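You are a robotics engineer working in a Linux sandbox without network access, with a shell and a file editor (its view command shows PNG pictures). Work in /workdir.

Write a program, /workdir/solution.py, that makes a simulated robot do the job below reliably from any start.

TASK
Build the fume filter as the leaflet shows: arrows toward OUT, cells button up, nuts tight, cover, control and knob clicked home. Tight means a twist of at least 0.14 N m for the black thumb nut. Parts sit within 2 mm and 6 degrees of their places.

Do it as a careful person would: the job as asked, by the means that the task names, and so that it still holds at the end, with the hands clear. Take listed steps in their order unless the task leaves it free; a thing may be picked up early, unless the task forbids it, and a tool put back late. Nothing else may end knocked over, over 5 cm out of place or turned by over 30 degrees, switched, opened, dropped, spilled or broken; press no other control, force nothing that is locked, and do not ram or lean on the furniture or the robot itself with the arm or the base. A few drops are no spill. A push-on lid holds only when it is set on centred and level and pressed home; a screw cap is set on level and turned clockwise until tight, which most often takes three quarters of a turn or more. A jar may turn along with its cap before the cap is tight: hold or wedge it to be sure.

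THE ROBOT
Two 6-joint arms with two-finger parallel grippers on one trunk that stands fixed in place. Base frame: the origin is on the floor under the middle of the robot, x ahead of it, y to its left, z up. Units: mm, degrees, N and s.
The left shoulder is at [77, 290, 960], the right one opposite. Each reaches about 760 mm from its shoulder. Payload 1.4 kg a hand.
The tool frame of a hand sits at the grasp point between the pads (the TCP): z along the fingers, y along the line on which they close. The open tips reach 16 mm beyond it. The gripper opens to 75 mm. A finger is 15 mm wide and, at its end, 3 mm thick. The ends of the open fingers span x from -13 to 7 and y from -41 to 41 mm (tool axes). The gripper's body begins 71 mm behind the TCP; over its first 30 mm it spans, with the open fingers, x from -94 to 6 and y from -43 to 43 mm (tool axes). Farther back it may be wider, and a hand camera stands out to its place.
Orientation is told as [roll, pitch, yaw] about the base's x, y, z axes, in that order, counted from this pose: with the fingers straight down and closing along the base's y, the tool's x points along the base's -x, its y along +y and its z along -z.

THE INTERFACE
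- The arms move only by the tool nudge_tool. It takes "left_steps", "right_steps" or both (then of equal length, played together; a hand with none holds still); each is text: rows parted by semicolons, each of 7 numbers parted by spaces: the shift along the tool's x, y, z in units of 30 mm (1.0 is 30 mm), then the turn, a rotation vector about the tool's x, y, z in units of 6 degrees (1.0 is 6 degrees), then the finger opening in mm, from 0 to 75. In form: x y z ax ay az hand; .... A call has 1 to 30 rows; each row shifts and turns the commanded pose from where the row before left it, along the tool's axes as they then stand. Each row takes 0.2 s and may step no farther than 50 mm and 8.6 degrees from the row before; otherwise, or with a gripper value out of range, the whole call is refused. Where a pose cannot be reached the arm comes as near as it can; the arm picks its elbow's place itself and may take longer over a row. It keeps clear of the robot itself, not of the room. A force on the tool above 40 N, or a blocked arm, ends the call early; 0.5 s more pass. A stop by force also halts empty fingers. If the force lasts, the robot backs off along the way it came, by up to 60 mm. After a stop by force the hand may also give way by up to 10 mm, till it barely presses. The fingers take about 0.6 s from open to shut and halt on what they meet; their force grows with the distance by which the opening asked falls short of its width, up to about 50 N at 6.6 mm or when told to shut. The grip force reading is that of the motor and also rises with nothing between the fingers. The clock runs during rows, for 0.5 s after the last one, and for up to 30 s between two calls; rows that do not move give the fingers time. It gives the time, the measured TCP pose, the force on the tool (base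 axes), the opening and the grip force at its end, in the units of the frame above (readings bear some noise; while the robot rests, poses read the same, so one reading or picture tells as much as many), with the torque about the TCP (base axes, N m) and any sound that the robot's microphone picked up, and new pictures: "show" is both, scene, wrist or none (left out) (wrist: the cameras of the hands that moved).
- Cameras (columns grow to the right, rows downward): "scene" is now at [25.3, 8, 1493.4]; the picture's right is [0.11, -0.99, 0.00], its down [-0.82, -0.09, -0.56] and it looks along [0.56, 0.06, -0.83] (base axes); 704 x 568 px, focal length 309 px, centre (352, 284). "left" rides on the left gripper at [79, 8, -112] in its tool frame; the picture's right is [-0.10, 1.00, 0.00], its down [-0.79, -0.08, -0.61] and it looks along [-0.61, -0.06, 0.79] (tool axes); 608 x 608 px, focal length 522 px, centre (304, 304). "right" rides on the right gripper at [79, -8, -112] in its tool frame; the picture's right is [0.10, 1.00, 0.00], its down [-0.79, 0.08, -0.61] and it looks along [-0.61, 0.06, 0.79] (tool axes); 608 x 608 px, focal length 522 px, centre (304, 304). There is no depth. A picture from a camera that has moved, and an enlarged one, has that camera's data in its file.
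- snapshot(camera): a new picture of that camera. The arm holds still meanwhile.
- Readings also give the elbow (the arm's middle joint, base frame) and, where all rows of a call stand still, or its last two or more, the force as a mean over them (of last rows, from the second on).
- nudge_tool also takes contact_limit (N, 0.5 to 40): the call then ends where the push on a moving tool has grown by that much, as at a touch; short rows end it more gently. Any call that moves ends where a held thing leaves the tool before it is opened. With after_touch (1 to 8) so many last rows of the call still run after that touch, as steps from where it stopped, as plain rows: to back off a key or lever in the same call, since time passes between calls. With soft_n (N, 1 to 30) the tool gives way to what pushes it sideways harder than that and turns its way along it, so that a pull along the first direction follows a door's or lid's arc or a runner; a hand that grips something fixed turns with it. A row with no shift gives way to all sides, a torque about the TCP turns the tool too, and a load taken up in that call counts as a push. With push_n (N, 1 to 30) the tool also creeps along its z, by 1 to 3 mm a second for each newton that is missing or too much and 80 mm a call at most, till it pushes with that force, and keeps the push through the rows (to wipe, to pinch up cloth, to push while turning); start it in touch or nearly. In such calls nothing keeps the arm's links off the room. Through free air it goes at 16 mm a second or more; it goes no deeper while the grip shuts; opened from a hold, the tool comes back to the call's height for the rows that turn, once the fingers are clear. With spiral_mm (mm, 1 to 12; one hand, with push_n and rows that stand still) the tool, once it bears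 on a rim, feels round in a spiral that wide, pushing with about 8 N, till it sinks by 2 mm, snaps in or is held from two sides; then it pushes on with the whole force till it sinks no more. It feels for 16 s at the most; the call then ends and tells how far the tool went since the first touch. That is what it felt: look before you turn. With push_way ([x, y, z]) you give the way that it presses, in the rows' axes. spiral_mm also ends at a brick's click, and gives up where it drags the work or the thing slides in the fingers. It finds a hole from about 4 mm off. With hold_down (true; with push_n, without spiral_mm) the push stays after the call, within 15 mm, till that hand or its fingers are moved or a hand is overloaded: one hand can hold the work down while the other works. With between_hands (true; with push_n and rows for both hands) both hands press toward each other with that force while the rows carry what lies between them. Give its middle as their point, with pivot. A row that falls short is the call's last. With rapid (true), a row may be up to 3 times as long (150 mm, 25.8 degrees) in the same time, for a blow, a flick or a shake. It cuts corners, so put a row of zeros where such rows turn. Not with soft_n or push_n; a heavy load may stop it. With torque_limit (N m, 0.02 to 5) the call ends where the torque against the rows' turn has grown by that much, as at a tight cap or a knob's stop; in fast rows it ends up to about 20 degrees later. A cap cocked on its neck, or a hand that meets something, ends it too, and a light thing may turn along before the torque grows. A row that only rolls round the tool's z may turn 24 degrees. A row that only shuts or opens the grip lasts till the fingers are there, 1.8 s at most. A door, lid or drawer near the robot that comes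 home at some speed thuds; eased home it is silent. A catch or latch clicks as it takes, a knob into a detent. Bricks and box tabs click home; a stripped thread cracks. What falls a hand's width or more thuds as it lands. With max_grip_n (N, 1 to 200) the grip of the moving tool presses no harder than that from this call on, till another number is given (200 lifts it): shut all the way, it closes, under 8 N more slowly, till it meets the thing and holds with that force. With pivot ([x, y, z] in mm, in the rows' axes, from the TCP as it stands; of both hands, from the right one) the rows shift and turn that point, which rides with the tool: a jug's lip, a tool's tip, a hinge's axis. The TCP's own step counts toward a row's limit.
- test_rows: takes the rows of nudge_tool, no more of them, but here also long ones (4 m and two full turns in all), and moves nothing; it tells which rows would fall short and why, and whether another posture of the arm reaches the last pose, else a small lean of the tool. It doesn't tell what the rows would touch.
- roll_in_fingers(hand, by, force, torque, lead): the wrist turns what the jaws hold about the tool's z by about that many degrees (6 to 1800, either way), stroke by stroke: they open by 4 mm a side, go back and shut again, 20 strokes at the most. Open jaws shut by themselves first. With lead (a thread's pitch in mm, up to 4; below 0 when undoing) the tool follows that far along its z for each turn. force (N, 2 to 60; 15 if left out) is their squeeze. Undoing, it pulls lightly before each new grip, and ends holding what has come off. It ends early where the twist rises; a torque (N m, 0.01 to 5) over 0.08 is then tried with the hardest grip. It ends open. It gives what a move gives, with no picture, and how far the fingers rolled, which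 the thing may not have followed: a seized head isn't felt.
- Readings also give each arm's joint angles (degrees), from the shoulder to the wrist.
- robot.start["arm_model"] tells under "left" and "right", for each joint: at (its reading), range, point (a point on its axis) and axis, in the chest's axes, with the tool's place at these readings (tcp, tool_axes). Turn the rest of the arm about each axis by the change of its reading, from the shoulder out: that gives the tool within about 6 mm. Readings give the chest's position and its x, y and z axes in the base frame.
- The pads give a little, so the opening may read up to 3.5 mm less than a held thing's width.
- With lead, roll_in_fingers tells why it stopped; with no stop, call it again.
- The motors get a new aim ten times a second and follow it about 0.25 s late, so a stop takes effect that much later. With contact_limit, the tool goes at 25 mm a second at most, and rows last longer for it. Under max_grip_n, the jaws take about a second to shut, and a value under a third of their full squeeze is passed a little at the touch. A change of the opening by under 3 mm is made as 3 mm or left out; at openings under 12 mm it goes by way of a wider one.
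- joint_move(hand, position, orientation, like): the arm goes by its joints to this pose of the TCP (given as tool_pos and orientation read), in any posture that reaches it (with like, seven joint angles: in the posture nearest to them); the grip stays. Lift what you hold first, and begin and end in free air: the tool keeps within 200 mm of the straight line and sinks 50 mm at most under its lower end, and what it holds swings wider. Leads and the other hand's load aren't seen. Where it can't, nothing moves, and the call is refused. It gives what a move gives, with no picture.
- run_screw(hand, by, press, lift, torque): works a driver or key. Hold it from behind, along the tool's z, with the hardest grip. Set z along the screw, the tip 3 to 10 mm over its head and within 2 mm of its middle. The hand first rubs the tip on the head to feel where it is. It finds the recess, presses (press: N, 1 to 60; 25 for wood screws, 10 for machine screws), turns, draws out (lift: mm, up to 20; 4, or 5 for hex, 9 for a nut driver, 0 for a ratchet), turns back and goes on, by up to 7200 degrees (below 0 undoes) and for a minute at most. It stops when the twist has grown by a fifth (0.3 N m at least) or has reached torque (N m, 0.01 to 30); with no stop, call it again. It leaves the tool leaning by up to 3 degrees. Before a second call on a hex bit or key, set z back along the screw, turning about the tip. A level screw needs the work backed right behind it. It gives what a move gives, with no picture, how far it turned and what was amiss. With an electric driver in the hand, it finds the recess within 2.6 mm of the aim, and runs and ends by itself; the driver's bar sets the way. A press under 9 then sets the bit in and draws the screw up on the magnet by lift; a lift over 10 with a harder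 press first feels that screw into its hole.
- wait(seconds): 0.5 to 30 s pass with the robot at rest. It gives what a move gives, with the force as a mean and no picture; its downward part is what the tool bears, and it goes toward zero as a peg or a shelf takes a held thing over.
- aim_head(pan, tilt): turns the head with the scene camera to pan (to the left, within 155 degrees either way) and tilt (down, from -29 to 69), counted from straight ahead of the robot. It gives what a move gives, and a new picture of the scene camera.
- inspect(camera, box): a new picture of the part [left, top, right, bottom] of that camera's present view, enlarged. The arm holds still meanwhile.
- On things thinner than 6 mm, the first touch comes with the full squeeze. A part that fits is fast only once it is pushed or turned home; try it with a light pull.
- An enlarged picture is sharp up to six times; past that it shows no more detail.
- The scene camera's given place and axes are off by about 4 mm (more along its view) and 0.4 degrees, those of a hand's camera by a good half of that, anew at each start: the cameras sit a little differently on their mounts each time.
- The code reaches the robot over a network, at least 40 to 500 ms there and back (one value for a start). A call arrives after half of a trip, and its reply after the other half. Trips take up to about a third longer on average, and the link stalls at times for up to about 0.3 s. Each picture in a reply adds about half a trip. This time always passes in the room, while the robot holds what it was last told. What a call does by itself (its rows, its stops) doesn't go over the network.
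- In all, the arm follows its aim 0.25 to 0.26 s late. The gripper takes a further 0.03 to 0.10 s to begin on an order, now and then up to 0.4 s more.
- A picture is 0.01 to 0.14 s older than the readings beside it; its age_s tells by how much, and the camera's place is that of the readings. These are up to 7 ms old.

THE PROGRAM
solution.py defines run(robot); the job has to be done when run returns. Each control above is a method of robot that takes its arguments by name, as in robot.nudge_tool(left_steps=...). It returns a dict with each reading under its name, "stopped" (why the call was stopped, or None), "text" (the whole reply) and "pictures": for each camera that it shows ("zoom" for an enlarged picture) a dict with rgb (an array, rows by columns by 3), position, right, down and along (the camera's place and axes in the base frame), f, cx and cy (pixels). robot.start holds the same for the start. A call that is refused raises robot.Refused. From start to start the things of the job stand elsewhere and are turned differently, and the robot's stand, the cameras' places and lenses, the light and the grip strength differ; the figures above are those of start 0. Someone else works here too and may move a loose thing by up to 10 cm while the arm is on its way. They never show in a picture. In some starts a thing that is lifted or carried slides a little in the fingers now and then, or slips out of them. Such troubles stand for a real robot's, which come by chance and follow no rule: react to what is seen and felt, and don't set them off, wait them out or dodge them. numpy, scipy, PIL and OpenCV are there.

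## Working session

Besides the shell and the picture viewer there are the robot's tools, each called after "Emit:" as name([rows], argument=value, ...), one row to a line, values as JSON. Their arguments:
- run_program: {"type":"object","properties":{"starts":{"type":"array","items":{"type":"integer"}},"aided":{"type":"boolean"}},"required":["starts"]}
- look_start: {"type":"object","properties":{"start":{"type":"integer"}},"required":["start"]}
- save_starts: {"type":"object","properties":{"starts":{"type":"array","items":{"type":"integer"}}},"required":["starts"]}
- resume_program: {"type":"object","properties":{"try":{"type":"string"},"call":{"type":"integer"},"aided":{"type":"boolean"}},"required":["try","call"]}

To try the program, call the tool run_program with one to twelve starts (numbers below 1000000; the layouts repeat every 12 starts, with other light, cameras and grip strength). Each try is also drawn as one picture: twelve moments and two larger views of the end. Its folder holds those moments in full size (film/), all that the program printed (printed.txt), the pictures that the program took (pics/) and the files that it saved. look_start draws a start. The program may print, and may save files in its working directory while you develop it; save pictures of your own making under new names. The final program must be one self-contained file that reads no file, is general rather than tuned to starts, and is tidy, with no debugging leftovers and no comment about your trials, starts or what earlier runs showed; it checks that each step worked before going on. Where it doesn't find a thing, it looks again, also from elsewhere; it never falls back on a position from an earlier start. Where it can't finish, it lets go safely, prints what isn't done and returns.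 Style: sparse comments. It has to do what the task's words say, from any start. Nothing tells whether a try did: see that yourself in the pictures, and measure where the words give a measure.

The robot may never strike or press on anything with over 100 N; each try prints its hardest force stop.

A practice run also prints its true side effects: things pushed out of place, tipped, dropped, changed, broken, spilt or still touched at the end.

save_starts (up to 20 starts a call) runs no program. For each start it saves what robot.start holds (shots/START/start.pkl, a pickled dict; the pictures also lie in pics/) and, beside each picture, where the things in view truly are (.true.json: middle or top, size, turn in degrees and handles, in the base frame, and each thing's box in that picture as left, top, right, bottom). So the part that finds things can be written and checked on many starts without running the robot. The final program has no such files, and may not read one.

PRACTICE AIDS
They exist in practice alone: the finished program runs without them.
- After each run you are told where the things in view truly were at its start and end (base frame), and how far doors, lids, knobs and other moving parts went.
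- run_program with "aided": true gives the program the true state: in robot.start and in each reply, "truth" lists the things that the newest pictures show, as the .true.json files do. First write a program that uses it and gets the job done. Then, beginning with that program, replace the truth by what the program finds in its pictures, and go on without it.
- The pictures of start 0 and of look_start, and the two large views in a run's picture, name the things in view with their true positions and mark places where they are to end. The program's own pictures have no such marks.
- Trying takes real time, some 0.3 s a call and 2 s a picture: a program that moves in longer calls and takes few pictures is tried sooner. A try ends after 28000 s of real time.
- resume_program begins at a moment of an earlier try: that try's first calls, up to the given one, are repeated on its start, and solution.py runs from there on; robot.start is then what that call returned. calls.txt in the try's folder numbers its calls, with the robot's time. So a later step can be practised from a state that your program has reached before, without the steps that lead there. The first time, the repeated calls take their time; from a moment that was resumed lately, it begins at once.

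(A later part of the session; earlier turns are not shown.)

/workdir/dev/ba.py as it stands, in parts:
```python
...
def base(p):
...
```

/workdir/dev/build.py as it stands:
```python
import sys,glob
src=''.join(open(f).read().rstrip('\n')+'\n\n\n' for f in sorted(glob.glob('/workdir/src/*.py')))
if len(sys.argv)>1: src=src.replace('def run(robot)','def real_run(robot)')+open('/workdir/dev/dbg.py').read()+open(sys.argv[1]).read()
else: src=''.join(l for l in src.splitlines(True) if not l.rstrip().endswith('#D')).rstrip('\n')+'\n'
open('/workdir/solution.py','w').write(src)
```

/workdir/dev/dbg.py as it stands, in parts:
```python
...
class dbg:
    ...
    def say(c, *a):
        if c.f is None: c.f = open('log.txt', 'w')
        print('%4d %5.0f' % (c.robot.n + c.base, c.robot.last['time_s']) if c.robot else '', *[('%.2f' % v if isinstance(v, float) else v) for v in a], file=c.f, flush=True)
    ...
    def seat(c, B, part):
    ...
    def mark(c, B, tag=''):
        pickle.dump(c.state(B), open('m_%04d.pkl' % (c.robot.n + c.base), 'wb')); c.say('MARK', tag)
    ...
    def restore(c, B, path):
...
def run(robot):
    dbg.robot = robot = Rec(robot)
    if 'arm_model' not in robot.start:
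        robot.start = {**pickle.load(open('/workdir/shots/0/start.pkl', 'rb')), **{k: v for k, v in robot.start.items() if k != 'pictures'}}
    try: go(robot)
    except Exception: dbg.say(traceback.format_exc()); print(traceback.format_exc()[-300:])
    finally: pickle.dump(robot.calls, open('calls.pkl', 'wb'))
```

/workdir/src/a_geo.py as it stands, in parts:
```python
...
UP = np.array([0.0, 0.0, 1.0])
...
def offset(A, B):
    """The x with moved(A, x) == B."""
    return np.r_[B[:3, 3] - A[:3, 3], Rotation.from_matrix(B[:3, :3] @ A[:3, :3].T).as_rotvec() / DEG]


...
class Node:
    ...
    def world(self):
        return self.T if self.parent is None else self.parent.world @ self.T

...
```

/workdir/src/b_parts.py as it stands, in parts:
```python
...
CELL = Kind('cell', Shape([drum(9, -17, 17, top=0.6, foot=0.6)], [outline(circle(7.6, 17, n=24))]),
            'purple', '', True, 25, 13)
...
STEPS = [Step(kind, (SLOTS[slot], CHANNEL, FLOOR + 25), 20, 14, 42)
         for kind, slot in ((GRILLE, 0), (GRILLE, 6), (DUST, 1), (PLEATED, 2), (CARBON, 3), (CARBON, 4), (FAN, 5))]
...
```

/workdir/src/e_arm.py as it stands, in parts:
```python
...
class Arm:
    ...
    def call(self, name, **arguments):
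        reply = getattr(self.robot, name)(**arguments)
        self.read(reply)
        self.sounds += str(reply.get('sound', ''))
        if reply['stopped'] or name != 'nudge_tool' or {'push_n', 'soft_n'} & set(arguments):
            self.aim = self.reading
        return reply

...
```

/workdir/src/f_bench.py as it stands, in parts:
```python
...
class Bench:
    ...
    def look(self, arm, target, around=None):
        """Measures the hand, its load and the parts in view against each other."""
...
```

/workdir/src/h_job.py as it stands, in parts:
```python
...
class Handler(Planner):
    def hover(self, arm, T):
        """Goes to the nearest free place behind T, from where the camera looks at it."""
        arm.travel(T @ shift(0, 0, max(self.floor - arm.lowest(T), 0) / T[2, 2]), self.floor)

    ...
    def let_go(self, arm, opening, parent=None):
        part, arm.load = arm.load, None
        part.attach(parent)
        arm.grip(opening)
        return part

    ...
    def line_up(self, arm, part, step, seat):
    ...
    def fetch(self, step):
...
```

View /workdir/start0/pics/000_scene.png

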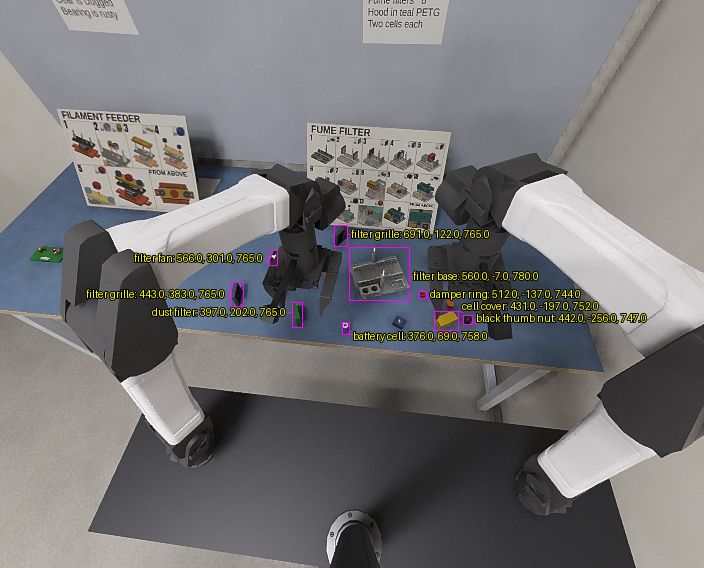

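```bash
cd /workdir && ls runs/019_start0 runs/019_start0/film | head -120 | tr '\n' ' '; echo; ls pics shots/0 start0 start0/pics; cat shots/0/pics/*scene*.true.json | head -c 3000; echo; grep -v look runs/019_start0/log.txt | cut -c1-170 | head -60
```

```text
runs/019_start0: calls.pkl calls.txt film film.png l_0016.jpg l_0019.jpg l_0026.jpg l_0033.jpg l_0036.jpg l_0039.jpg l_0054.jpg l_0056.jpg l_0064.jpg l_0067.jpg l_0068.jpg l_0072.jpg l_0073.jpg l_0079.jpg l_0081.jpg l_0083.jpg l_0091.jpg l_0103.jpg l_0104.jpg l_0120.jpg l_0121.jpg l_0137.jpg l_0138.jpg l_0154.jpg l_0155.jpg l_0163.jpg l_0165.jpg l_0173.jpg l_0179.jpg l_0180.jpg l_0184.jpg l_0185.jpg l_0191.jpg l_0194.jpg l_0203.jpg l_0217.jpg l_0218.jpg l_0225.jpg l_0226.jpg l_0230.jpg l_0231.jpg l_0237.jpg l_0239.jpg l_0250.jpg log.txt m_0014.pkl m_0054.pkl m_0079.pkl m_0163.pkl m_0191.pkl m_0237.pkl pics printed.txt s_0014.jpg solution.py  runs/019_start0/film: 00_0s.png 01_15s.png 02_49s.png 03_79s.png 04_105s.png 05_131s.png 06_167s.png 07_212s.png 08_265s.png 09_349s.png 10_433s.png 11_512s.png 
pics:

shots/0:
pics
start.pkl

start0:
pics

start0/pics:
000_left.json
000_left.png
000_right.json
000_right.png
000_scene.json
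000_scene.png
{"time_s": 0.0, "things": [{"name": "filter base", "centre": [560.0, -7.0, 780.0], "size": [150.0, 126.0, 80.0], "yaw": -68.0, "tilt": 0, "foot_top_z": [740.0, 820.0], "box": [349, 247, 409, 300]}, {"name": "filter grille", "centre": [443.0, 383.0, 765.0], "size": [10.0, 50.0, 50.0], "yaw": -81.0, "tilt": 0, "foot_top_z": [740.0, 790.0], "box": [231, 282, 243, 306]}, {"name": "dust filter", "centre": [397.0, 202.0, 765.0], "size": [12.0, 50.0, 50.0], "yaw": -67.0, "tilt": 0, "foot_top_z": [740.0, 790.0], "box": [292, 302, 302, 327]}, {"name": "pleated filter", "centre": [569.0, 238.0, 765.0], "size": [24.0, 50.0, 50.0], "yaw": -84.0, "tilt": 0, "foot_top_z": [740.0, 790.0]}, {"name": "carbon cartridge", "centre": [483.0, 264.0, 765.0], "size": [15.0, 50.0, 50.0], "yaw": -98.0, "tilt": 0, "foot_top_z": [740.0, 790.0]}, {"name": "carbon cartridge", "centre": [561.0, 144.0, 765.0], "size": [15.0, 50.0, 50.0], "yaw": -89.0, "tilt": 0, "foot_top_z": [740.0, 790.0]}, {"name": "filter fan", "centre": [566.0, 301.0, 765.0], "size": [20.0, 50.0, 50.0], "yaw": -94.0, "tilt": 0, "foot_top_z": [740.0, 790.0], "box": [269, 250, 277, 265]}, {"name": "filter grille", "centre": [691.0, 122.0, 765.0], "size": [10.0, 50.0, 50.0], "yaw": -123.0, "tilt": 0, "foot_top_z": [740.0, 790.0], "box": [334, 225, 347, 246]}, {"name": "filter hood", "centre": [627.0, -223.0, 764.0], "size": [136.0, 108.0, 47.0], "yaw": -95.0, "tilt": 0, "foot_top_z": [740.0, 787.0]}, {"name": "damper ring", "centre": [512.0, -137.0, 744.0], "size": [18.0, 18.0, 8.0], "yaw": -92.0, "tilt": 0, "foot_top_z": [740.0, 748.0], "box": [419, 291, 426, 298]}, {"name": "battery cell", "centre": [508.0, 199.0, 758.0], "size": [18.0, 18.0, 35.0], "yaw": -125.0, "tilt": 0, "foot_top_z": [740.0, 775.0]}, {"name": "damper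 ring", "centre": [515.0, -175.0, 744.0], "size": [18.0, 18.0, 8.0], "yaw": -91.0, "tilt": 0, "foot_top_z": [740.0, 748.0]}, {"name": "battery cell", "centre": [376.0, 69.0, 758.0], "size": [18.0, 18.0, 35.0], "yaw": -62.0, "tilt": 0, "foot_top_z": [740.0, 775.0], "box": [342, 322, 349, 334]}, {"name": "black thumb nut", "centre": [442.0, -256.0, 747.0], "size": [22.0, 22.0, 13.0], "yaw": -81.0, "tilt": 0, "foot_top_z": [740.0, 753.0], "box": [463, 315, 472, 324]}, {"name": "black thumb nut", "centre": [557.0, -337.0, 747.0], "size": [22.0, 22.0, 13.0], "yaw": -113.0, "tilt": 0, "foot_top_z": [740.0, 753.0]}, {"name": "cell cover", "centre": [431.0, -197.0, 752.0], "size": [53.0, 27.0, 24.0], "yaw": -59.0, "tilt": 0, "foot_top_z": [740.0, 764.0], "box": [434, 311, 458, 330]}]}
  14    15 survey level 734.82 missing [] real 16
  14    15 MARK 
  14    15 aside speed control [416.9 -77.1 744.8] [ 440.  -335.   744.8] right
  20    33   settle [-1.  -0.8  0.4] 0.47 [-0.1 -0.5  0.8 -0.4 -0.1 -0.1] [ 35.  49.  78.  52.  87. -29.]
  21    35  take speed control [-0.5  0.4 -0.4  0.   0.   0.1]
  23    37  gap 23.10 24.00 29.30
  27    49   settle [-1.5 -1.8 -0.9] 0.39 [-0.4  0.1  0.2  0.  -0.2 -0.2] [-5. 44. 92. 44. 87. -9.]
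  33    57 drag left 3.81 [425.  -45.  734.8]
  42    77   settle [0.1 2.2 2. ] 1.15 [-0.2 -0.3  0.1  0.3 -0.  -0.1] [35. 52. 63. 34. 96. 14.]
  45    83   settle [-0.1  2.1 -0.1] 1.09 [-0.1 -0.4  0.9 -0.5  0.1  0.1] [35. 51. 64. 33. 96. 14.]
  46    85  take base [ 1.  -1.1  1.8 -0.  -0.2  0.1]
  48    87  gap 10.90 12.00 50.20
  54   100 MARK 
  54   100 fetch grille [447.3 379.  759.8] left 1.77 0.00
  58   110   settle [-0.9  0.3 -1.7] 0.33 [-0.1  0.2  0.1 -0.   0.  -0.1] [-13.  27. 112.  20.  89.  -0.]
  59   111  take grille [-0.6 -0.3 -1.   0.2 -0.1 -0.1]
  61   114  gap 9.20 10.00 30.10
  66   128   settle [-0.  -0.7 -0.2] 0.82 [ 0.   0.  -0.  -0.1 -0.1  0.1] [37. 50. 68. 39. 87. -4.]
  68   128  lined [-0.6 -1.7 -1.  -0.5 -0.6 -0.1] [-0.3 -1.9 -1. ] in hand [ 5.1 -0.1 27.7]
  71   136   settle [-0.6  0.5 -1.1] 0.57 [ 0.   0.   0.2 -0.1  0.  -0.2] [37. 51. 67. 41. 87. -5.]
  73   136  lined [-0.6 -0.2 -1.2  0.1 -0.2 -0.3] [-0.5 -0.1 -1.2] in hand [ 5.  -0.1 27.9]
  74   138  down [-1.2 -1.3  0.1  0.1 -0.3 -0.3] [0.2, 0.1, 3.3] 
  79   144 SEAT grille [-59.4  10.   31. ] [ 0.1  0.1  0.  -0.   0.1 -0.2] true [-58.9   9.6  31. ] yaw 0.00 tilt 0 [746.0, 796.0] real 93
  79   144 MARK 
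  79   144 fetch grille [697.5 118.4 759.8] left 6.87 0.00
  85   155   settle [0.4 1.8 3.2] 0.98 [-0.2 -0.6  0.5 -0.2  0.   0. ] [ 12.  65.  50.  24.  77. -12.]
  86   157  take grille [-0.1 -0.9  1.7 -0.  -0.2 -0. ]
  88   160  gap 9.20 10.00 28.80
  93   174   settle [-1.2  1.5 -2.5] 1.42 [-0.   0.2  0.1  0.2 -0.  -0. ] [ 52.  32. 110.  -6.  95.   9.]
  96   181   settle [-0.1  1.4 -1. ] 1.53 [-0.1 -0.   0.3 -0.3 -0.1  0.1] [ 52.  32. 111.  -6.  95.   9.]
  99   189   settle [-1.6 -0.4  0.5] 2.08 [ 0.2 -0.2  0.1  0.1  0.1  0.1] [ 52.  32. 110.  -6.  95.   9.]
 102   196   settle [-0.5  0.2 -1.3] 0.44 [ 0.1  0.2 -0.2  0.2  0.1 -0.1] [ 52.  32. 110.  -6.  95.   9.]
 104   196  lined [-3.6  3.   0.4 -1.2 -2.9 -0.4] [-2.3  2.5  0.4] in hand [-2.1  0.4 29.5]
 107   204   settle [ 1.6 -1.7  2.4] 1.63 [-0.1 -0.1 -0.3  0.1 -0.2 -0. ] [ 51.  34. 105.   1.  94.   9.]
 110   212   settle [ 0.7 -1.6  1.9] 1.55 [ 0.  -0.1 -0.2 -0.  -0.1 -0.2] [ 52.  34. 105.   0.  94.   9.]
 113   220   settle [ 2.8 -2.1  1.5] 2.58 [-0.   0.2 -0.4 -0.2  0.2 -0.2] [ 51.  34. 104.   0.  94.   9.]
 116   227   settle [ 2.6 -1.2  1.5] 2.40 [-0.2  0.1 -0.4 -0.  -0.1  0. ] [ 51.  34. 104.   0.  94.   9.]
 119   234   settle [ 0.6 -2.1  1.1] 2.05 [ 0.  -0.  -0.  -0.4 -0.2 -0.1] [ 51.  34. 105.   0.  94.   9.]
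 121   234  lined [ 0.7 -1.7  3.  -2.1 -1.6 -0.5] [ 1.5 -2.6  3. ] in hand [-2.3  0.5 27.9]
 124   243   settle [-0.4  3.3  4. ] 3.54 [-0.2 -0.5 -0.7  2.  -0.1 -0.2] [ 51.  35. 101.   7.  94.   9.]
 127   250   settle [ 2.4 -2.6  3.3] 2.55 [-0.1 -0.1 -0.5 -0.  -0.2 -0.2] [ 51.  35. 101.   5.  94.   9.]
 130   258   settle [ 1.4 -1.9  3.2] 1.72 [-0.  -0.  -0.7  0.6 -0.1 -0. ] [ 51.  35. 101.   5.  94.   9.]
 133   265   settle [-2.5  3.   3.1] 2.84 [-0.  -0.7 -0.1  1.5 -0.2 -0.3] [ 51.  35. 101.   6.  94.   9.]
 136   273   settle [-1.8  3.6  3.1] 3.31 [-0.1 -0.6 -0.4  1.9 -0.1 -0.2] [ 51.  35. 101.   7.  94.   9.]
 138   273  lined [-1.5  3.4  4.   0.5  0.6 -0. ] [-1.8  3.6  4. ] in hand [-2.5  0.5 27.6]
 141   281   settle [-2.   3.3  4. ] 3.04 [ 0.1 -0.6 -0.6  2.1  0.4  0.3] [ 52.  35. 101.   7.  94.  10.]
 144   288   settle [-2.5  2.5  3.8] 2.51 [ 0.1 -0.6 -0.4  1.8  0.  -0.1] [ 52.  35. 101.   7.  94.   9.]
 147   296   settle [ 2.6 -1.7  3.2] 2.37 [-0.1 -0.2 -0.1 -0.3  0.1  0. ] [ 52.  35. 101.   5.  94.   9.]
 150   303   settle [-3.4  3.8  2.1] 3.67 [ 0.1 -0.7  0.   1.5  0.1  0. ] [ 52.  35. 101.   6.  94.   9.]
 153   311   settle [ 1.6 -2.2  2.5] 2.00 [ 0.1 -0.2  0.2 -0.7  0.1 -0.1] [ 52.  35. 101.   4.  94.   9.]
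 155   311  lined [ 2.  -2.1  3.4 -1.9 -1.8 -0.1] [ 2.8 -2.9  3.4] in hand [-2.9  0.6 27. ]
 158   319  down [-4.5  3.  12.8  0.7  0.3 -0.1] [-4.1, 4.7, 13.4] 
 163   325 SEAT grille [59.4 10.  31. ] [ 0.4 -0.1  0.1  0.   0.6 -0.8] true [59.4 11.3 38. ] yaw 0.00 tilt 5 [751.0, 806.0] real 214
 163   325 MARK 
 163   325 fetch dust filter [402.1 198.2 759.8] left 2.28 13.50
 167   334   settle [-0.7  1.5 -1.8] 0.94 [-0.2  0.2  0.2 -0.1 -0.   0. ] [ 18.  20. 121.  22. 103.  43.]
 168   336  take dust filter [-2.2  0.  -1.5  0.1  0.3 -0. ]
 170   339  gap 11.40 12.00 20.40
 175   352   settle [-0.2  1.1  1.3] 1.04 [-0.  -0.4  0.3 -0.   0.1  0.1] [38. 50. 68. 40. 87. -2.]
 178   360   settle [-0.6  0.3 -1.8] 0.55 [-0.   0.3 -0.2  0.1 -0.1 -0.1] [38. 51. 68. 40. 86. -2.]
```

```bash
cd /workdir && ls runs; for d in runs/001* runs/002* runs/003*; do ls $d/pics | head -30 | tr '\n' ' '; echo; done; ls runs/012_start0/pics | tr '\n' ' '
```

```text
002_start0
003_start0
004_start0
004_start1
004_start10
004_start11
004_start2
004_start3
004_start4
004_start5
004_start6
004_start7
004_start8
004_start9
005_start0
006_start0
007_start0
008_start8
009_start5
010_start0
011_start0
012_start0
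013_start2
014_start12
014_start13
014_start14
014_start15
014_start16
014_start17
014_start18
014_start19
014_start20
014_start21
014_start22
014_start23
015_start0
016_start0
017_start0
018_start0
018_start1
019_start0

000_left.json 000_left.png 000_right.json 000_right.png 000_scene.json 000_scene.png 001_zoom.json 001_zoom.png 002_zoom.json 002_zoom.png 003_scene.json 003_scene.png 004_zoom.json 004_zoom.png 
000_left.json 000_left.png 000_right.json 000_right.png 000_scene.json 000_scene.png 003_scene.json 003_scene.png 004_zoom.json 004_zoom.png 005_zoom.json 005_zoom.png 006_zoom.json 006_zoom.png 007_zoom.json 007_zoom.png 008_zoom.json 008_zoom.png 009_zoom.json 009_zoom.png 010_zoom.json 010_zoom.png 011_scene.json 011_scene.png 012_zoom.json 012_zoom.png 013_zoom.json 013_zoom.png 014_zoom.json 014_zoom.png 
000_left.json 000_left.png 000_right.json 000_right.png 000_scene.json 000_scene.png 002_right.json 002_right.png 004_zoom.json 004_zoom.png 005_right.json 005_right.png 006_zoom.json 006_zoom.png 007_right.json 007_right.png 009_zoom.json 009_zoom.png 010_right.json 010_right.png 011_zoom.json 011_zoom.png 012_right.json 012_right.png 014_zoom.json 014_zoom.png 015_right.json 015_right.png 017_zoom.json 017_zoom.png 018_right.json 018_right.png 019_zoom.json 019_zoom.png 020_right.json 020_right.png 022_zoom.json 022_zoom.png 023_right.json 023_right.png 025_zoom.json 025_zoom.png 026_right.json 026_right.png 027_zoom.json 027_zoom.png 028_right.json 028_right.png 030_zoom.json 030_zoom.png 031_right.json 031_right.png 033_zoom.json 033_zoom.png 034_right.json 034_right.png 035_zoom.json 035_zoom.png 036_right.json 036_right.png 038_zoom.json 038_zoom.png 039_right.json 039_right.png 041_zoom.json 041_zoom.png 042_right.json 042_right.png 043_zoom.json 043_zoom.png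 044_right.json 044_right.png 046_zoom.json 046_zoom.png 047_right.json 047_right.png 049_zoom.json 049_zoom.png 050_right.json 050_right.png 051_zoom.json 051_zoom.png 052_right.json 052_right.png 054_zoom.json 054_zoom.png 058_left.json 058_left.png 059_zoom.json 059_zoom.png 060_left.json 060_left.png 062_zoom.json 062_zoom.png 063_left.json 063_left.png 065_zoom.json 065_zoom.png 066_left.json 066_left.png 067_zoom.json 067_zoom.png 068_left.json 068_left.png 070_zoom.json 070_zoom.png 071_left.json 071_left.png 072_zoom.json 072_zoom.png 073_left.json 073_left.png 075_zoom.json 075_zoom.png 076_left.json 076_left.png 077_zoom.json 077_zoom.png 078_left.json 078_left.png 080_zoom.json 080_zoom.png 081_left.json 081_left.png 082_zoom.json 082_zoom.png 083_left.json 083_left.png 084_zoom.json 084_zoom.png 085_left.json 085_left.png 087_zoom.json 087_zoom.png 088_left.json 088_left.png 089_zoom.json 089_zoom.png 090_left.json 090_left.png 091_zoom.json 091_zoom.png 092_left.json 092_left.png 094_zoom.json 094_zoom.png 095_left.json 095_left.png 096_zoom.json 096_zoom.png 097_left.json 097_left.png 098_zoom.json 098_zoom.png 099_left.json 099_left.png 101_zoom.json 101_zoom.png ls: cannot access 'runs/001*/pics': No such file or directory
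```

```bash
cd /workdir && python -c "
import cv2,numpy as np
ims=[cv2.imread('runs/003_start0/pics/%03d_zoom.png'%i) for i in range(4,11)]
print([i.shape for i in ims])
ims=[cv2.resize(i,(400,int(400*i.shape[0]/i.shape[1]))) for i in ims]
h=max(i.shape[0] for i in ims)
ims=[cv2.copyMakeBorder(i,0,h-i.shape[0],0,0,0) for i in ims]+[np.zeros((h,400,3),np.uint8)]
cv2.imwrite('/tmp/m.jpg',np.vstack([np.hstack(ims[:4]),np.hstack(ims[4:])]))
"
```

```text
[(568, 704, 3), (568, 704, 3), (568, 704, 3), (568, 704, 3), (568, 704, 3), (568, 704, 3), (568, 704, 3)]
```

View /tmp/m.jpg

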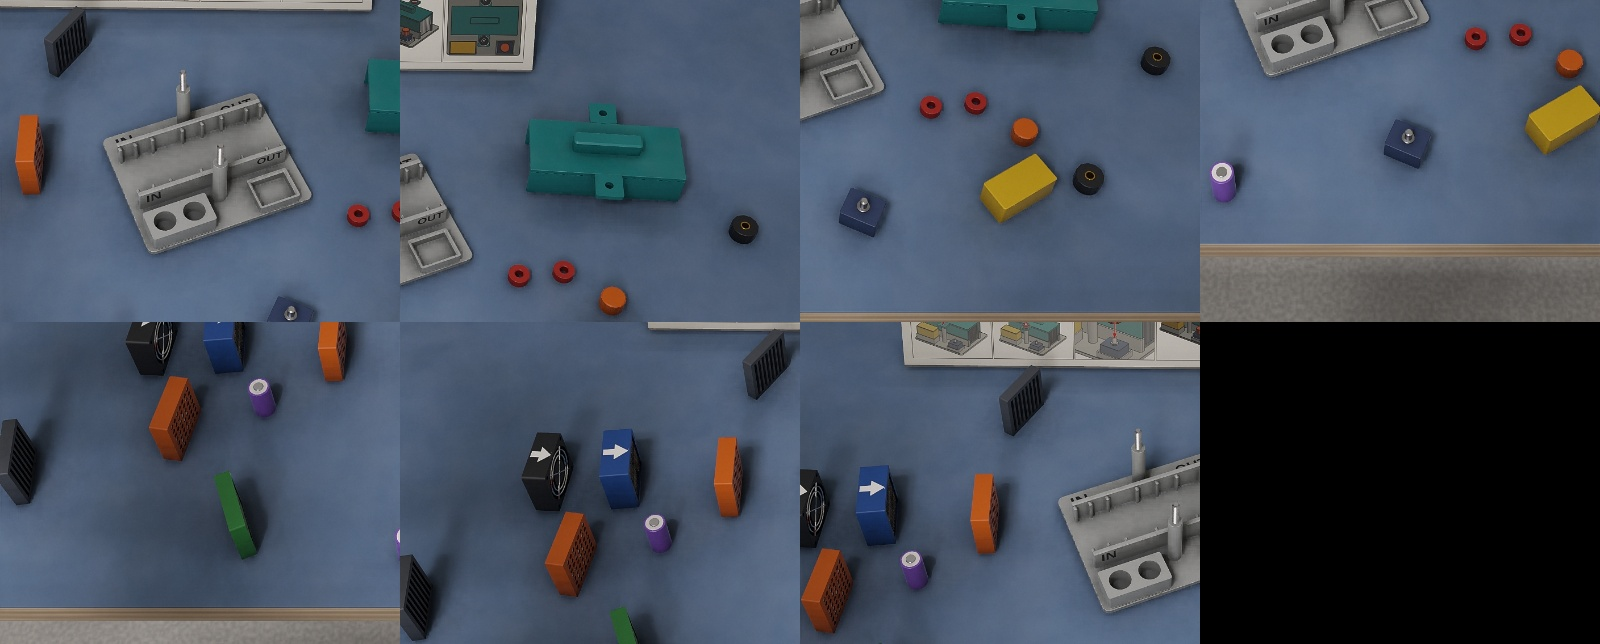

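```bash
cd /workdir && python -c "
import cv2,numpy as np
ims=[cv2.imread('runs/003_start0/pics/%03d_zoom.png'%i) for i in (13,14)]
cv2.imwrite('/tmp/m.jpg',np.hstack(ims))
"
```

```text
(no output)
```

View /tmp/m.jpg

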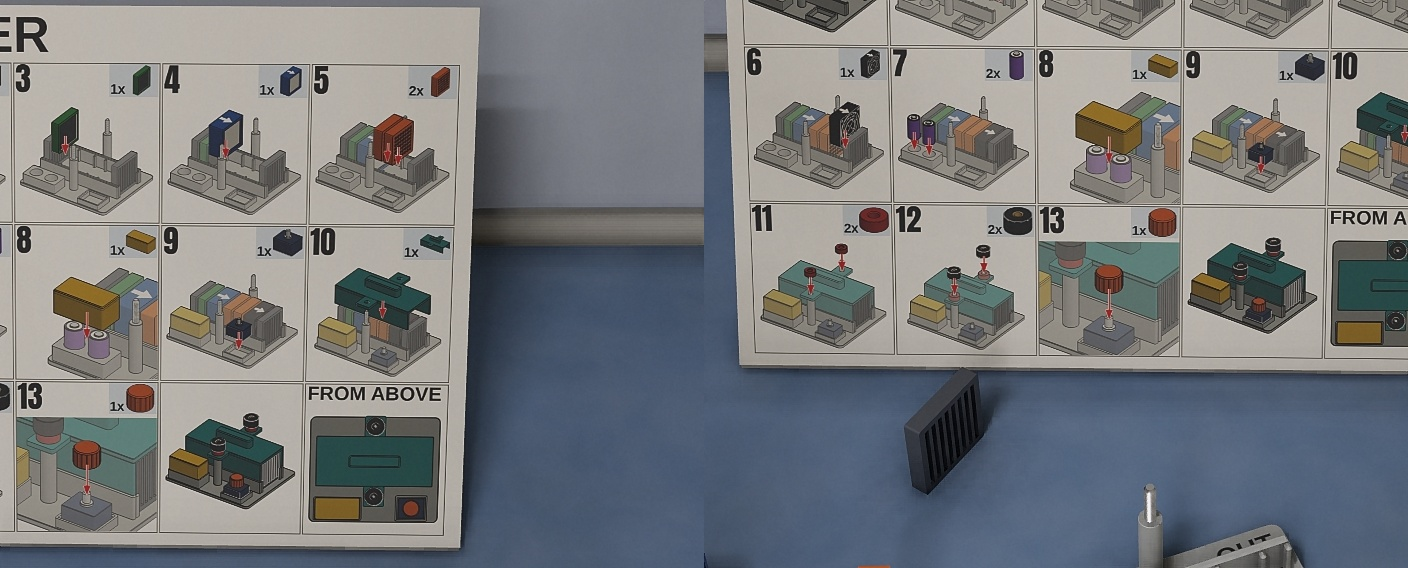

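```bash
cd /workdir && sed -n 50,57p runs/019_start0/calls.txt | cut -c1-150; cat > dev/x3.py <<'EOF'
def push(B, arm, n, spiral=0, rows=3, **kw):
    way = (arm.hand.T[:3, :3].T @ -UP).tolist()
    if spiral: kw['spiral_mm'] = spiral
    a = arm.hand.T
    r = arm.call('nudge_tool', **{arm.side + '_steps': '; '.join([f'0 0 0 0 0 0 {arm.opening}'] * rows)}, push_n=n, push_way=way, **kw)
    dbg.say('  PUSH', n, spiral, offset(a, arm.hand.T), r[arm.side + '_wrist_force'], [k for k in r if not k.startswith(('left', 'right'))])
    return r
def go(robot):
    B=Handler(robot); dbg.restore(B, '/workdir/runs/019_start0/m_0054.pkl')
    for st in STEPS[7:11]:
        part, plan = B.fetch(st)
        arm = plan.arm
        goal = B.line_up(arm, part, st, plan.seat)
        dbg.mark(B, 'lined')
        push(B, arm, 10 if st.kind is CELL else 25, 4)
        dbg.say(' down', offset(goal(0), arm.hand.T), arm.q.round(0))
        B.look(arm, part, part.world[:3, 3])
        dbg.say(' seen', offset(B.base.world @ plan.seat, part.world), part.T[:3, 3])
        B.let_go(arm, plan.grasp.width + 6, B.base)
        part.seat = plan.seat
        B.hover(arm, arm.hand.T)
        B.look(arm, B.base)
        dbg.seat(B, part)
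        dbg.mark(B)
EOF
python dev/build.py dev/x3.py
```

```text
50 94.8 s nudge_tool
51 95.8 s nudge_tool
52 98.1 s nudge_tool
53 99.5 s nudge_tool
54 99.6 s snapshot
55 104.7 s nudge_tool
56 104.8 s snapshot
57 106.6 s nudge_tool
```

Emit:
resume_program(try="019_start0", call=54, aided=true)

```text
start 0: the program ran to its end; ended at 100 s after 0 calls; force stops 0; side effects: none; picture: runs/020_start0/film.png
truly, at the start (base frame, mm): filter base middle [560.0, -7.0, 780.0], turned -68.0 degrees; filter grille middle [443.0, 383.0, 765.0], turned -81.0 degrees; dust filter middle [397.0, 202.0, 765.0], turned -67.0 degrees; pleated filter middle [569.0, 238.0, 765.0], turned -84.0 degrees; carbon cartridge middle [483.0, 264.0, 765.0], turned -98.0 degrees; carbon cartridge middle [561.0, 144.0, 765.0], turned -89.0 degrees; filter fan middle [566.0, 301.0, 765.0], turned -94.0 degrees; filter grille middle [691.0, 122.0, 765.0], turned -123.0 degrees; filter hood middle [627.0, -223.0, 764.0], turned -95.0 degrees; damper ring middle [512.0, -137.0, 744.0], turned -92.0 degrees; battery cell middle [508.0, 199.0, 758.0], turned -125.0 degrees; damper ring middle [515.0, -175.0, 744.0], turned -91.0 degrees; battery cell middle [376.0, 69.0, 758.0], turned -62.0 degrees; black thumb nut middle [442.0, -256.0, 747.0], turned -81.0 degrees; black thumb nut middle [557.0, -337.0, 747.0], turned -113.0 degrees; cell cover middle [431.0, -197.0, 752.0], turned -59.0 degrees
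truly, at the end (base frame, mm): filter base middle [428.0, -43.0, 780.0], turned -136.0 degrees; dust filter middle [397.0, 202.0, 765.0], turned -67.0 degrees; pleated filter middle [569.0, 238.0, 765.0], turned -84.0 degrees; carbon cartridge middle [483.0, 264.0, 765.0], turned -98.0 degrees; carbon cartridge middle [561.0, 144.0, 765.0], turned -89.0 degrees; filter hood middle [627.0, -223.0, 764.0], turned -95.0 degrees; damper ring middle [512.0, -137.0, 744.0], turned -92.0 degrees; damper ring middle [515.0, -175.0, 744.0], turned -91.0 degrees; battery cell middle [376.0, 69.0, 758.0], turned -62.0 degrees; black thumb nut middle [442.0, -256.0, 747.0], turned -81.0 degrees; black thumb nut middle [557.0, -337.0, 747.0], turned -113.0 degrees; cell cover middle [431.0, -197.0, 752.0], turned -59.0 degrees; speed control middle [434.0, -330.0, 755.0], turned -176.0 degrees; speed knob middle [485.0, -211.0, 747.0], turned -81.0 degrees; leaflet middle [851.0, 35.0, 873.0], turned -91.0 degrees
obot, side) for side in ('left', 'right')]
                 ~~~^^^^^^^^^^^^^
  File "solution.py", line 632, in __init__
    self.mount = inv(self.reading) @ camera_frame(robot.start['pictures'][side])
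                                                  ~~~~~~~~~~~~~~~~~~~~~~~^^^^^^
KeyError: 'right'
```

```bash
cd /workdir && sed -i "s/if 'arm_model' not in robot.start:/if robot.start['time_s'] > 1:/" dev/dbg.py && python dev/build.py dev/x3.py
```

```text
(no output)
```

Emit:
resume_program(try="019_start0", call=54, aided=true)

```text
start 0: the program ran to its end; ended at 564 s after 196 calls; force stops 1, the hardest at 40 N; side effects: none; picture: runs/021_start0/film.png
truly, at the start (base frame, mm): filter base middle [560.0, -7.0, 780.0], turned -68.0 degrees; filter grille middle [443.0, 383.0, 765.0], turned -81.0 degrees; dust filter middle [397.0, 202.0, 765.0], turned -67.0 degrees; pleated filter middle [569.0, 238.0, 765.0], turned -84.0 degrees; carbon cartridge middle [483.0, 264.0, 765.0], turned -98.0 degrees; carbon cartridge middle [561.0, 144.0, 765.0], turned -89.0 degrees; filter fan middle [566.0, 301.0, 765.0], turned -94.0 degrees; filter grille middle [691.0, 122.0, 765.0], turned -123.0 degrees; filter hood middle [627.0, -223.0, 764.0], turned -95.0 degrees; damper ring middle [512.0, -137.0, 744.0], turned -92.0 degrees; battery cell middle [508.0, 199.0, 758.0], turned -125.0 degrees; damper ring middle [515.0, -175.0, 744.0], turned -91.0 degrees; battery cell middle [376.0, 69.0, 758.0], turned -62.0 degrees; black thumb nut middle [442.0, -256.0, 747.0], turned -81.0 degrees; black thumb nut middle [557.0, -337.0, 747.0], turned -113.0 degrees; cell cover middle [431.0, -197.0, 752.0], turned -59.0 degrees
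truly, at the end (base frame, mm): filter base middle [437.0, -58.0, 780.0], turned -128.0 degrees; filter grille middle [443.0, 383.0, 765.0], turned -81.0 degrees; dust filter middle [397.0, 202.0, 765.0], turned -67.0 degrees; pleated filter middle [569.0, 238.0, 765.0], turned -84.0 degrees; carbon cartridge middle [483.0, 264.0, 765.0], turned -98.0 degrees; carbon cartridge middle [561.0, 144.0, 765.0], turned -89.0 degrees; filter fan middle [566.0, 301.0, 765.0], turned -94.0 degrees; filter grille middle [691.0, 122.0, 765.0], turned -123.0 degrees; filter hood middle [627.0, -223.0, 764.0], turned -95.0 degrees; battery cell middle [434.0, 14.0, 764.0], turned -58.0 degrees; battery cell middle [418.0, -7.0, 764.0], turned -5.0 degrees; cell cover middle [426.0, 4.0, 774.0], turned 54.0 degrees; speed control middle [347.0, -36.0, 755.0], turned -120.0 degrees; scrap tray middle [605.0, 600.0, 754.0], turned -90.0 degrees
", line 1413, in run
    try: go(robot)
         ~~^^^^^^^
  File "solution.py", line 1437, in go
    B.look(arm, B.base)
    ~~~~~~^^^^^^^^^^^^^
  File "solution.py", line 967, in look
    raise Changed(f'the {target.kind.name} is not where it was')
<run_path>.Changed: the base is not where it was
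```

```bash
cd /workdir && grep -v "  look" runs/021_start0/log.txt | cut -c1-330 | head -120
```

```text
  54   100 fetch cell [380.9  64.9 751.8] left 1.16 0.00
  57   109   settle [-0.3 -1.6 -1.4] 0.86 [ 0.1  0.2 -0.  -0.3 -0.2 -0.2] [37. 44. 86. 48. 90.  5.]
  58   111  take cell [-0.5 -0.5 -0.4  0.1 -0.2 -0.1]
  60   114  gap 17.10 18.05 23.40
  64   124   settle [-0.1  0.6 -0.4] 0.76 [-0.  -0.4  0.8 -0.6  0.1  0. ] [35. 55. 64. 59. 89. 53.]
  66   124  lined [ 0.9  1.7 -0.3  0.   0.1  0.3] [ 0.8  1.7 -0.3] in hand [ 0.4  0.  19.3]
  69   132   settle [ 0.1 -1.  -0.6] 1.21 [ 0.2  0.2 -0.2 -0.   0.2  0.1] [35. 55. 64. 58. 90. 53.]
  72   140   settle [ 0.3 -0.5  0.7] 0.70 [ 0.   0.  -0.2  0.2 -0.   0.2] [35. 55. 64. 59. 89. 53.]
  74   140  lined [ 0.3 -0.1  0.4 -0.3  0.   0.2] [ 0.3 -0.2  0.4] in hand [ 0.2 -0.  19.6]
  74   140 MARK lined
  75   160    > nudge_tool the left tool went since the first touch: [-0.4, 0.0, 0.2]
  75   160   PUSH 10 4 [ -2.6  -2.  -21.   -1.3  -0.4  -0.2] [-3.3, 3.8, 8.6] ['stopped', 'text', 'time_s', 'the left tool went since the first touch', 'chest position', 'chest axes', 'head pan, tilt', 'truth', 'pictures']
  75   160  down [-2.2 -2.  -1.6 -1.6 -0.4 -0.1] [35. 55. 69. 53. 89. 53.]
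  77   160  seen [ 0.5 -0.3 -0.7 -1.6 -1.6  0.3] [-0.3 -0.1 19.9]
  78   161    > nudge_tool stops so far: 1, the hardest at 40 N | stopped in row 1 (left hand): the force on the tool passed its limit at 40 N (the readings are from after the stop); the commanded pose is now the measured one
  79   162    > nudge_tool stops so far: 1, the hardest at 40 N
  80   165    > nudge_tool stops so far: 1, the hardest at 40 N
  81   166    > nudge_tool stops so far: 1, the hardest at 40 N
  82   166 SEAT cell [-29. -47.  23.] [ 0.5  0.6  0.  -0.   0.1  0. ] true [-28.3 -46.7  24. ] yaw 122.00 tilt 0 [746.0, 781.0] real 48
  82   166 MARK 
  82   166 fetch cell [513.8 194.3 751.8] left 1.57 0.00
  83   170    > nudge_tool stops so far: 1, the hardest at 40 N
  84   173    > nudge_tool stops so far: 1, the hardest at 40 N
  86   175    > nudge_tool stops so far: 1, the hardest at 40 N
  88   179    > nudge_tool stops so far: 1, the hardest at 40 N
  88   179   settle [-0.4  0.2 -0.3] 0.21 [-0.  -0.2  0.4 -0.3 -0.   0. ] [ 16.  59.  59.  61.  90. -26.]
  89   181    > nudge_tool stops so far: 1, the hardest at 40 N
  89   181  take cell [-2.  -0.7 -2.1  0.2  0.4 -0.1]
  90   182    > nudge_tool stops so far: 1, the hardest at 40 N
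  91   183    > nudge_tool stops so far: 1, the hardest at 40 N
  91   183  gap 16.90 18.05 22.00
  92   186    > nudge_tool stops so far: 1, the hardest at 40 N
  93   190    > nudge_tool stops so far: 1, the hardest at 40 N
  95   194    > nudge_tool stops so far: 1, the hardest at 40 N
  95   194   settle [ 0.3  1.4 -0.8] 1.78 [-0.2 -0.1  0.5 -0.4 -0.2 -0.3] [32. 57. 61. 60. 89. 50.]
  96   197    > nudge_tool stops so far: 1, the hardest at 40 N
  97   199    > nudge_tool stops so far: 1, the hardest at 40 N
  98   202    > nudge_tool stops so far: 1, the hardest at 40 N
  98   202   settle [-0.7  0.7 -0.6] 1.18 [-0.   0.   0.2  0.   0.  -0. ] [32. 57. 60. 61. 89. 50.]
  99   205    > nudge_tool stops so far: 1, the hardest at 40 N
 100   207    > nudge_tool stops so far: 1, the hardest at 40 N
 101   210    > nudge_tool stops so far: 1, the hardest at 40 N
 101   210   settle [-1.5  1.2 -3.2] 2.45 [-0.   0.3  0.3 -0.1 -0.   0.1] [32. 58. 60. 61. 89. 50.]
 102   213    > nudge_tool stops so far: 1, the hardest at 40 N
 103   214    > nudge_tool stops so far: 1, the hardest at 40 N
 104   218    > nudge_tool stops so far: 1, the hardest at 40 N
 104   218   settle [-0.4  0.2 -1.2] 0.55 [-0.1 -0.   0.4 -0.4 -0.3  0. ] [32. 57. 61. 60. 89. 50.]
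 106   218  lined [-0.6 -2.5  0.5 -0.1  0.  -0. ] [-0.6 -2.6  0.5] in hand [ 0.5  0.1 16.3]
 107   222    > nudge_tool stops so far: 1, the hardest at 40 N
 108   223    > nudge_tool stops so far: 1, the hardest at 40 N
 109   227    > nudge_tool stops so far: 1, the hardest at 40 N
 109   227   settle [ 1.1  0.1 -0.5] 1.35 [-0.1 -0.1  0.2 -0.4  0.  -0.1] [32. 57. 61. 60. 89. 50.]
 110   229    > nudge_tool stops so far: 1, the hardest at 40 N
 111   231    > nudge_tool stops so far: 1, the hardest at 40 N
 112   235    > nudge_tool stops so far: 1, the hardest at 40 N
 112   235   settle [-0.6 -0.4 -0. ] 0.86 [ 0.   0.   0.   0.1 -0.1  0.1] [32. 57. 61. 60. 89. 50.]
 114   235  lined [-0.7 -0.6 -0.2 -0.4  0.2  0.1] [-0.8 -0.7 -0.2] in hand [ 0.6  0.  16.4]
 114   235 MARK lined
 115   254    > nudge_tool the left tool went since the first touch: [-0.2, -0.1, -0.1] | stops so far: 1, the hardest at 40 N
 115   254   PUSH 10 4 [ -1.2  -2.4 -20.5  -1.    0.6  -0.5] [-3.5, 3.4, 9.4] ['stopped', 'text', 'time_s', 'the left tool went since the first touch', 'chest position', 'chest axes', 'head pan, tilt', 'stops so far', 'truth', 'pictures']
 115   254  down [-1.9 -2.9 -1.6 -1.4  0.8 -0.4] [32. 59. 63. 57. 88. 50.]
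 117   254  seen [-0.3 -0.7 -0.1 -1.1 -0.5  0.1] [ 0.4 -0.  15.9]
 118   256    > nudge_tool stops so far: 1, the hardest at 40 N
 119   257    > nudge_tool stops so far: 1, the hardest at 40 N
 120   260    > nudge_tool stops so far: 1, the hardest at 40 N
 121   261    > nudge_tool stops so far: 1, the hardest at 40 N
 122   261 SEAT cell [-55. -47.  23.] [ 0.4  0.4 -0.  -0.1 -0.1 -0. ] true [-54.3 -47.6  24. ] yaw 72.00 tilt 0 [746.0, 781.0] real 117
 122   261 MARK 
 122   261 fetch cell cover [ 436.9 -202.7  746.8] right 2.47 0.00
 123   264    > nudge_tool stops so far: 1, the hardest at 40 N
 124   269    > nudge_tool stops so far: 1, the hardest at 40 N
 125   273    > nudge_tool stops so far: 1, the hardest at 40 N
 127   277    > nudge_tool stops so far: 1, the hardest at 40 N
 127   277   settle [-0.7  2.5 -0.1] 0.80 [ 0.3  0.  -0.   0.  -0.2  0.1] [ 13.  36. 103.  38.  97.  73.]
 128   278    > nudge_tool stops so far: 1, the hardest at 40 N
 128   278  take cell cover [ 0.   0.6  0.3 -0.3 -0.   0. ]
 129   280    > nudge_tool stops so far: 1, the hardest at 40 N
 130   281    > nudge_tool stops so far: 1, the hardest at 40 N
 130   281  gap 26.60 27.00 26.60
 131   284    > nudge_tool stops so far: 1, the hardest at 40 N
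 132   290    > nudge_tool stops so far: 1, the hardest at 40 N
 134   294    > nudge_tool stops so far: 1, the hardest at 40 N
 134   294   settle [0.4 2.4 2.3] 3.04 [ 0.1 -0.1 -0.4  0.1 -0.2 -0.3] [41. 55. 60. 55. 86. -3.]
 135   296    > nudge_tool stops so far: 1, the hardest at 40 N
 136   297    > nudge_tool stops so far: 1, the hardest at 40 N
 137   301    > nudge_tool stops so far: 1, the hardest at 40 N
 137   301   settle [-0.3  0.1  1. ] 0.47 [ 0.1 -0.4  0.4 -0.3  0.1  0.1] [41. 55. 61. 55. 87. -3.]
 139   301  lined [-1.7  1.6  1.1 -0.9  0.7  0.4] [-1.8  1.4  1.1] in hand [-1.3 -0.2 17.9]
 140   304    > nudge_tool stops so far: 1, the hardest at 40 N
 141   305    > nudge_tool stops so far: 1, the hardest at 40 N
 142   308    > nudge_tool stops so far: 1, the hardest at 40 N
 142   308   settle [0.7 0.1 0.5] 0.83 [ 0.  -0.1  0.  -0.1  0.1  0. ] [41. 54. 63. 52. 87. -3.]
 144   308  lined [ 1.2 -0.1  0.6  0.1 -0.4 -0.1] [ 1.3 -0.1  0.6] in hand [-1.3 -0.2 18. ]
 145   311    > nudge_tool stops so far: 1, the hardest at 40 N
 146   312    > nudge_tool stops so far: 1, the hardest at 40 N
 147   316    > nudge_tool stops so far: 1, the hardest at 40 N
 147   316   settle [-1.  -0.5 -0.5] 1.40 [-0.   0.   0.1  0.1 -0.1  0.2] [41. 54. 63. 53. 86. -3.]
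 148   318    > nudge_tool stops so far: 1, the hardest at 40 N
 149   319    > nudge_tool stops so far: 1, the hardest at 40 N
 150   322    > nudge_tool stops so far: 1, the hardest at 40 N
 150   322   settle [ 0.5  0.5 -0.1] 0.92 [-0.   0.3 -0.4  0.2 -0.1  0. ] [41. 54. 62. 53. 86. -3.]
 152   322  lined [ 0.8  0.7 -0.3 -0.1  0.   0.1] [ 0.8  0.7 -0.3] in hand [-1.3 -0.2 17.9]
 152   322 MARK lined
 153   342    > nudge_tool the right tool went since the first touch: [0.2, -0.3, -0.2] | stops so far: 1, the hardest at 40 N
 153   342   PUSH 25 4 [ -1.7   1.3 -22.8   0.7  -0.3   0.6] [1.5, 1.1, 9.9] ['stopped', 'text', 'time_s', 'the right tool went since the first touch', 'chest position', 'chest axes', 'head pan, tilt', 'stops so far', 'truth', 'pictures']
 153   342  down [-0.9  2.  -0.1  0.6 -0.3  0.7] [41. 55. 66. 48. 86. -3.]
 155   342  seen [ 0.3 -0.5  1.2 -0.2 -0.1  0.9] [-0.5 -0.4 16.8]
 156   344    > nudge_tool stops so far: 1, the hardest at 40 N
 157   345    > nudge_tool stops so far: 1, the hardest at 40 N
 158   347    > nudge_tool stops so far: 1, the hardest at 40 N
 159   349    > nudge_tool stops so far: 1, the hardest at 40 N
 160   349 SEAT cell cover [-42. -47.  33.] [-0.7  0.3  0.1  0.4  0.1  2.1] true [-42.4 -46.7  34. ] yaw 182.00 tilt 0 [762.0, 786.0] real 195
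 160   349 MARK 
 160   349 fetch speed control [ 439.9 -337.2  744.8] right 3.05 0.00
 161   351    > nudge_tool stops so far: 1, the hardest at 40 N
 162   354    > nudge_tool stops so far: 1, the hardest at 40 N
 164   356    > nudge_tool stops so far: 1, the hardest at 40 N
 165   358    > nudge_tool stops so far: 1, the hardest at 40 N
 166   362    > nudge_tool stops so far: 1, the hardest at 40 N
 166   362   settle [ -9.1  -5.3 -21.2] 3.71 [-0.3  3.1  1.  -2.2  1.2 -0.5] [ -6.  31. 118.  13.  85.  -9.]
```

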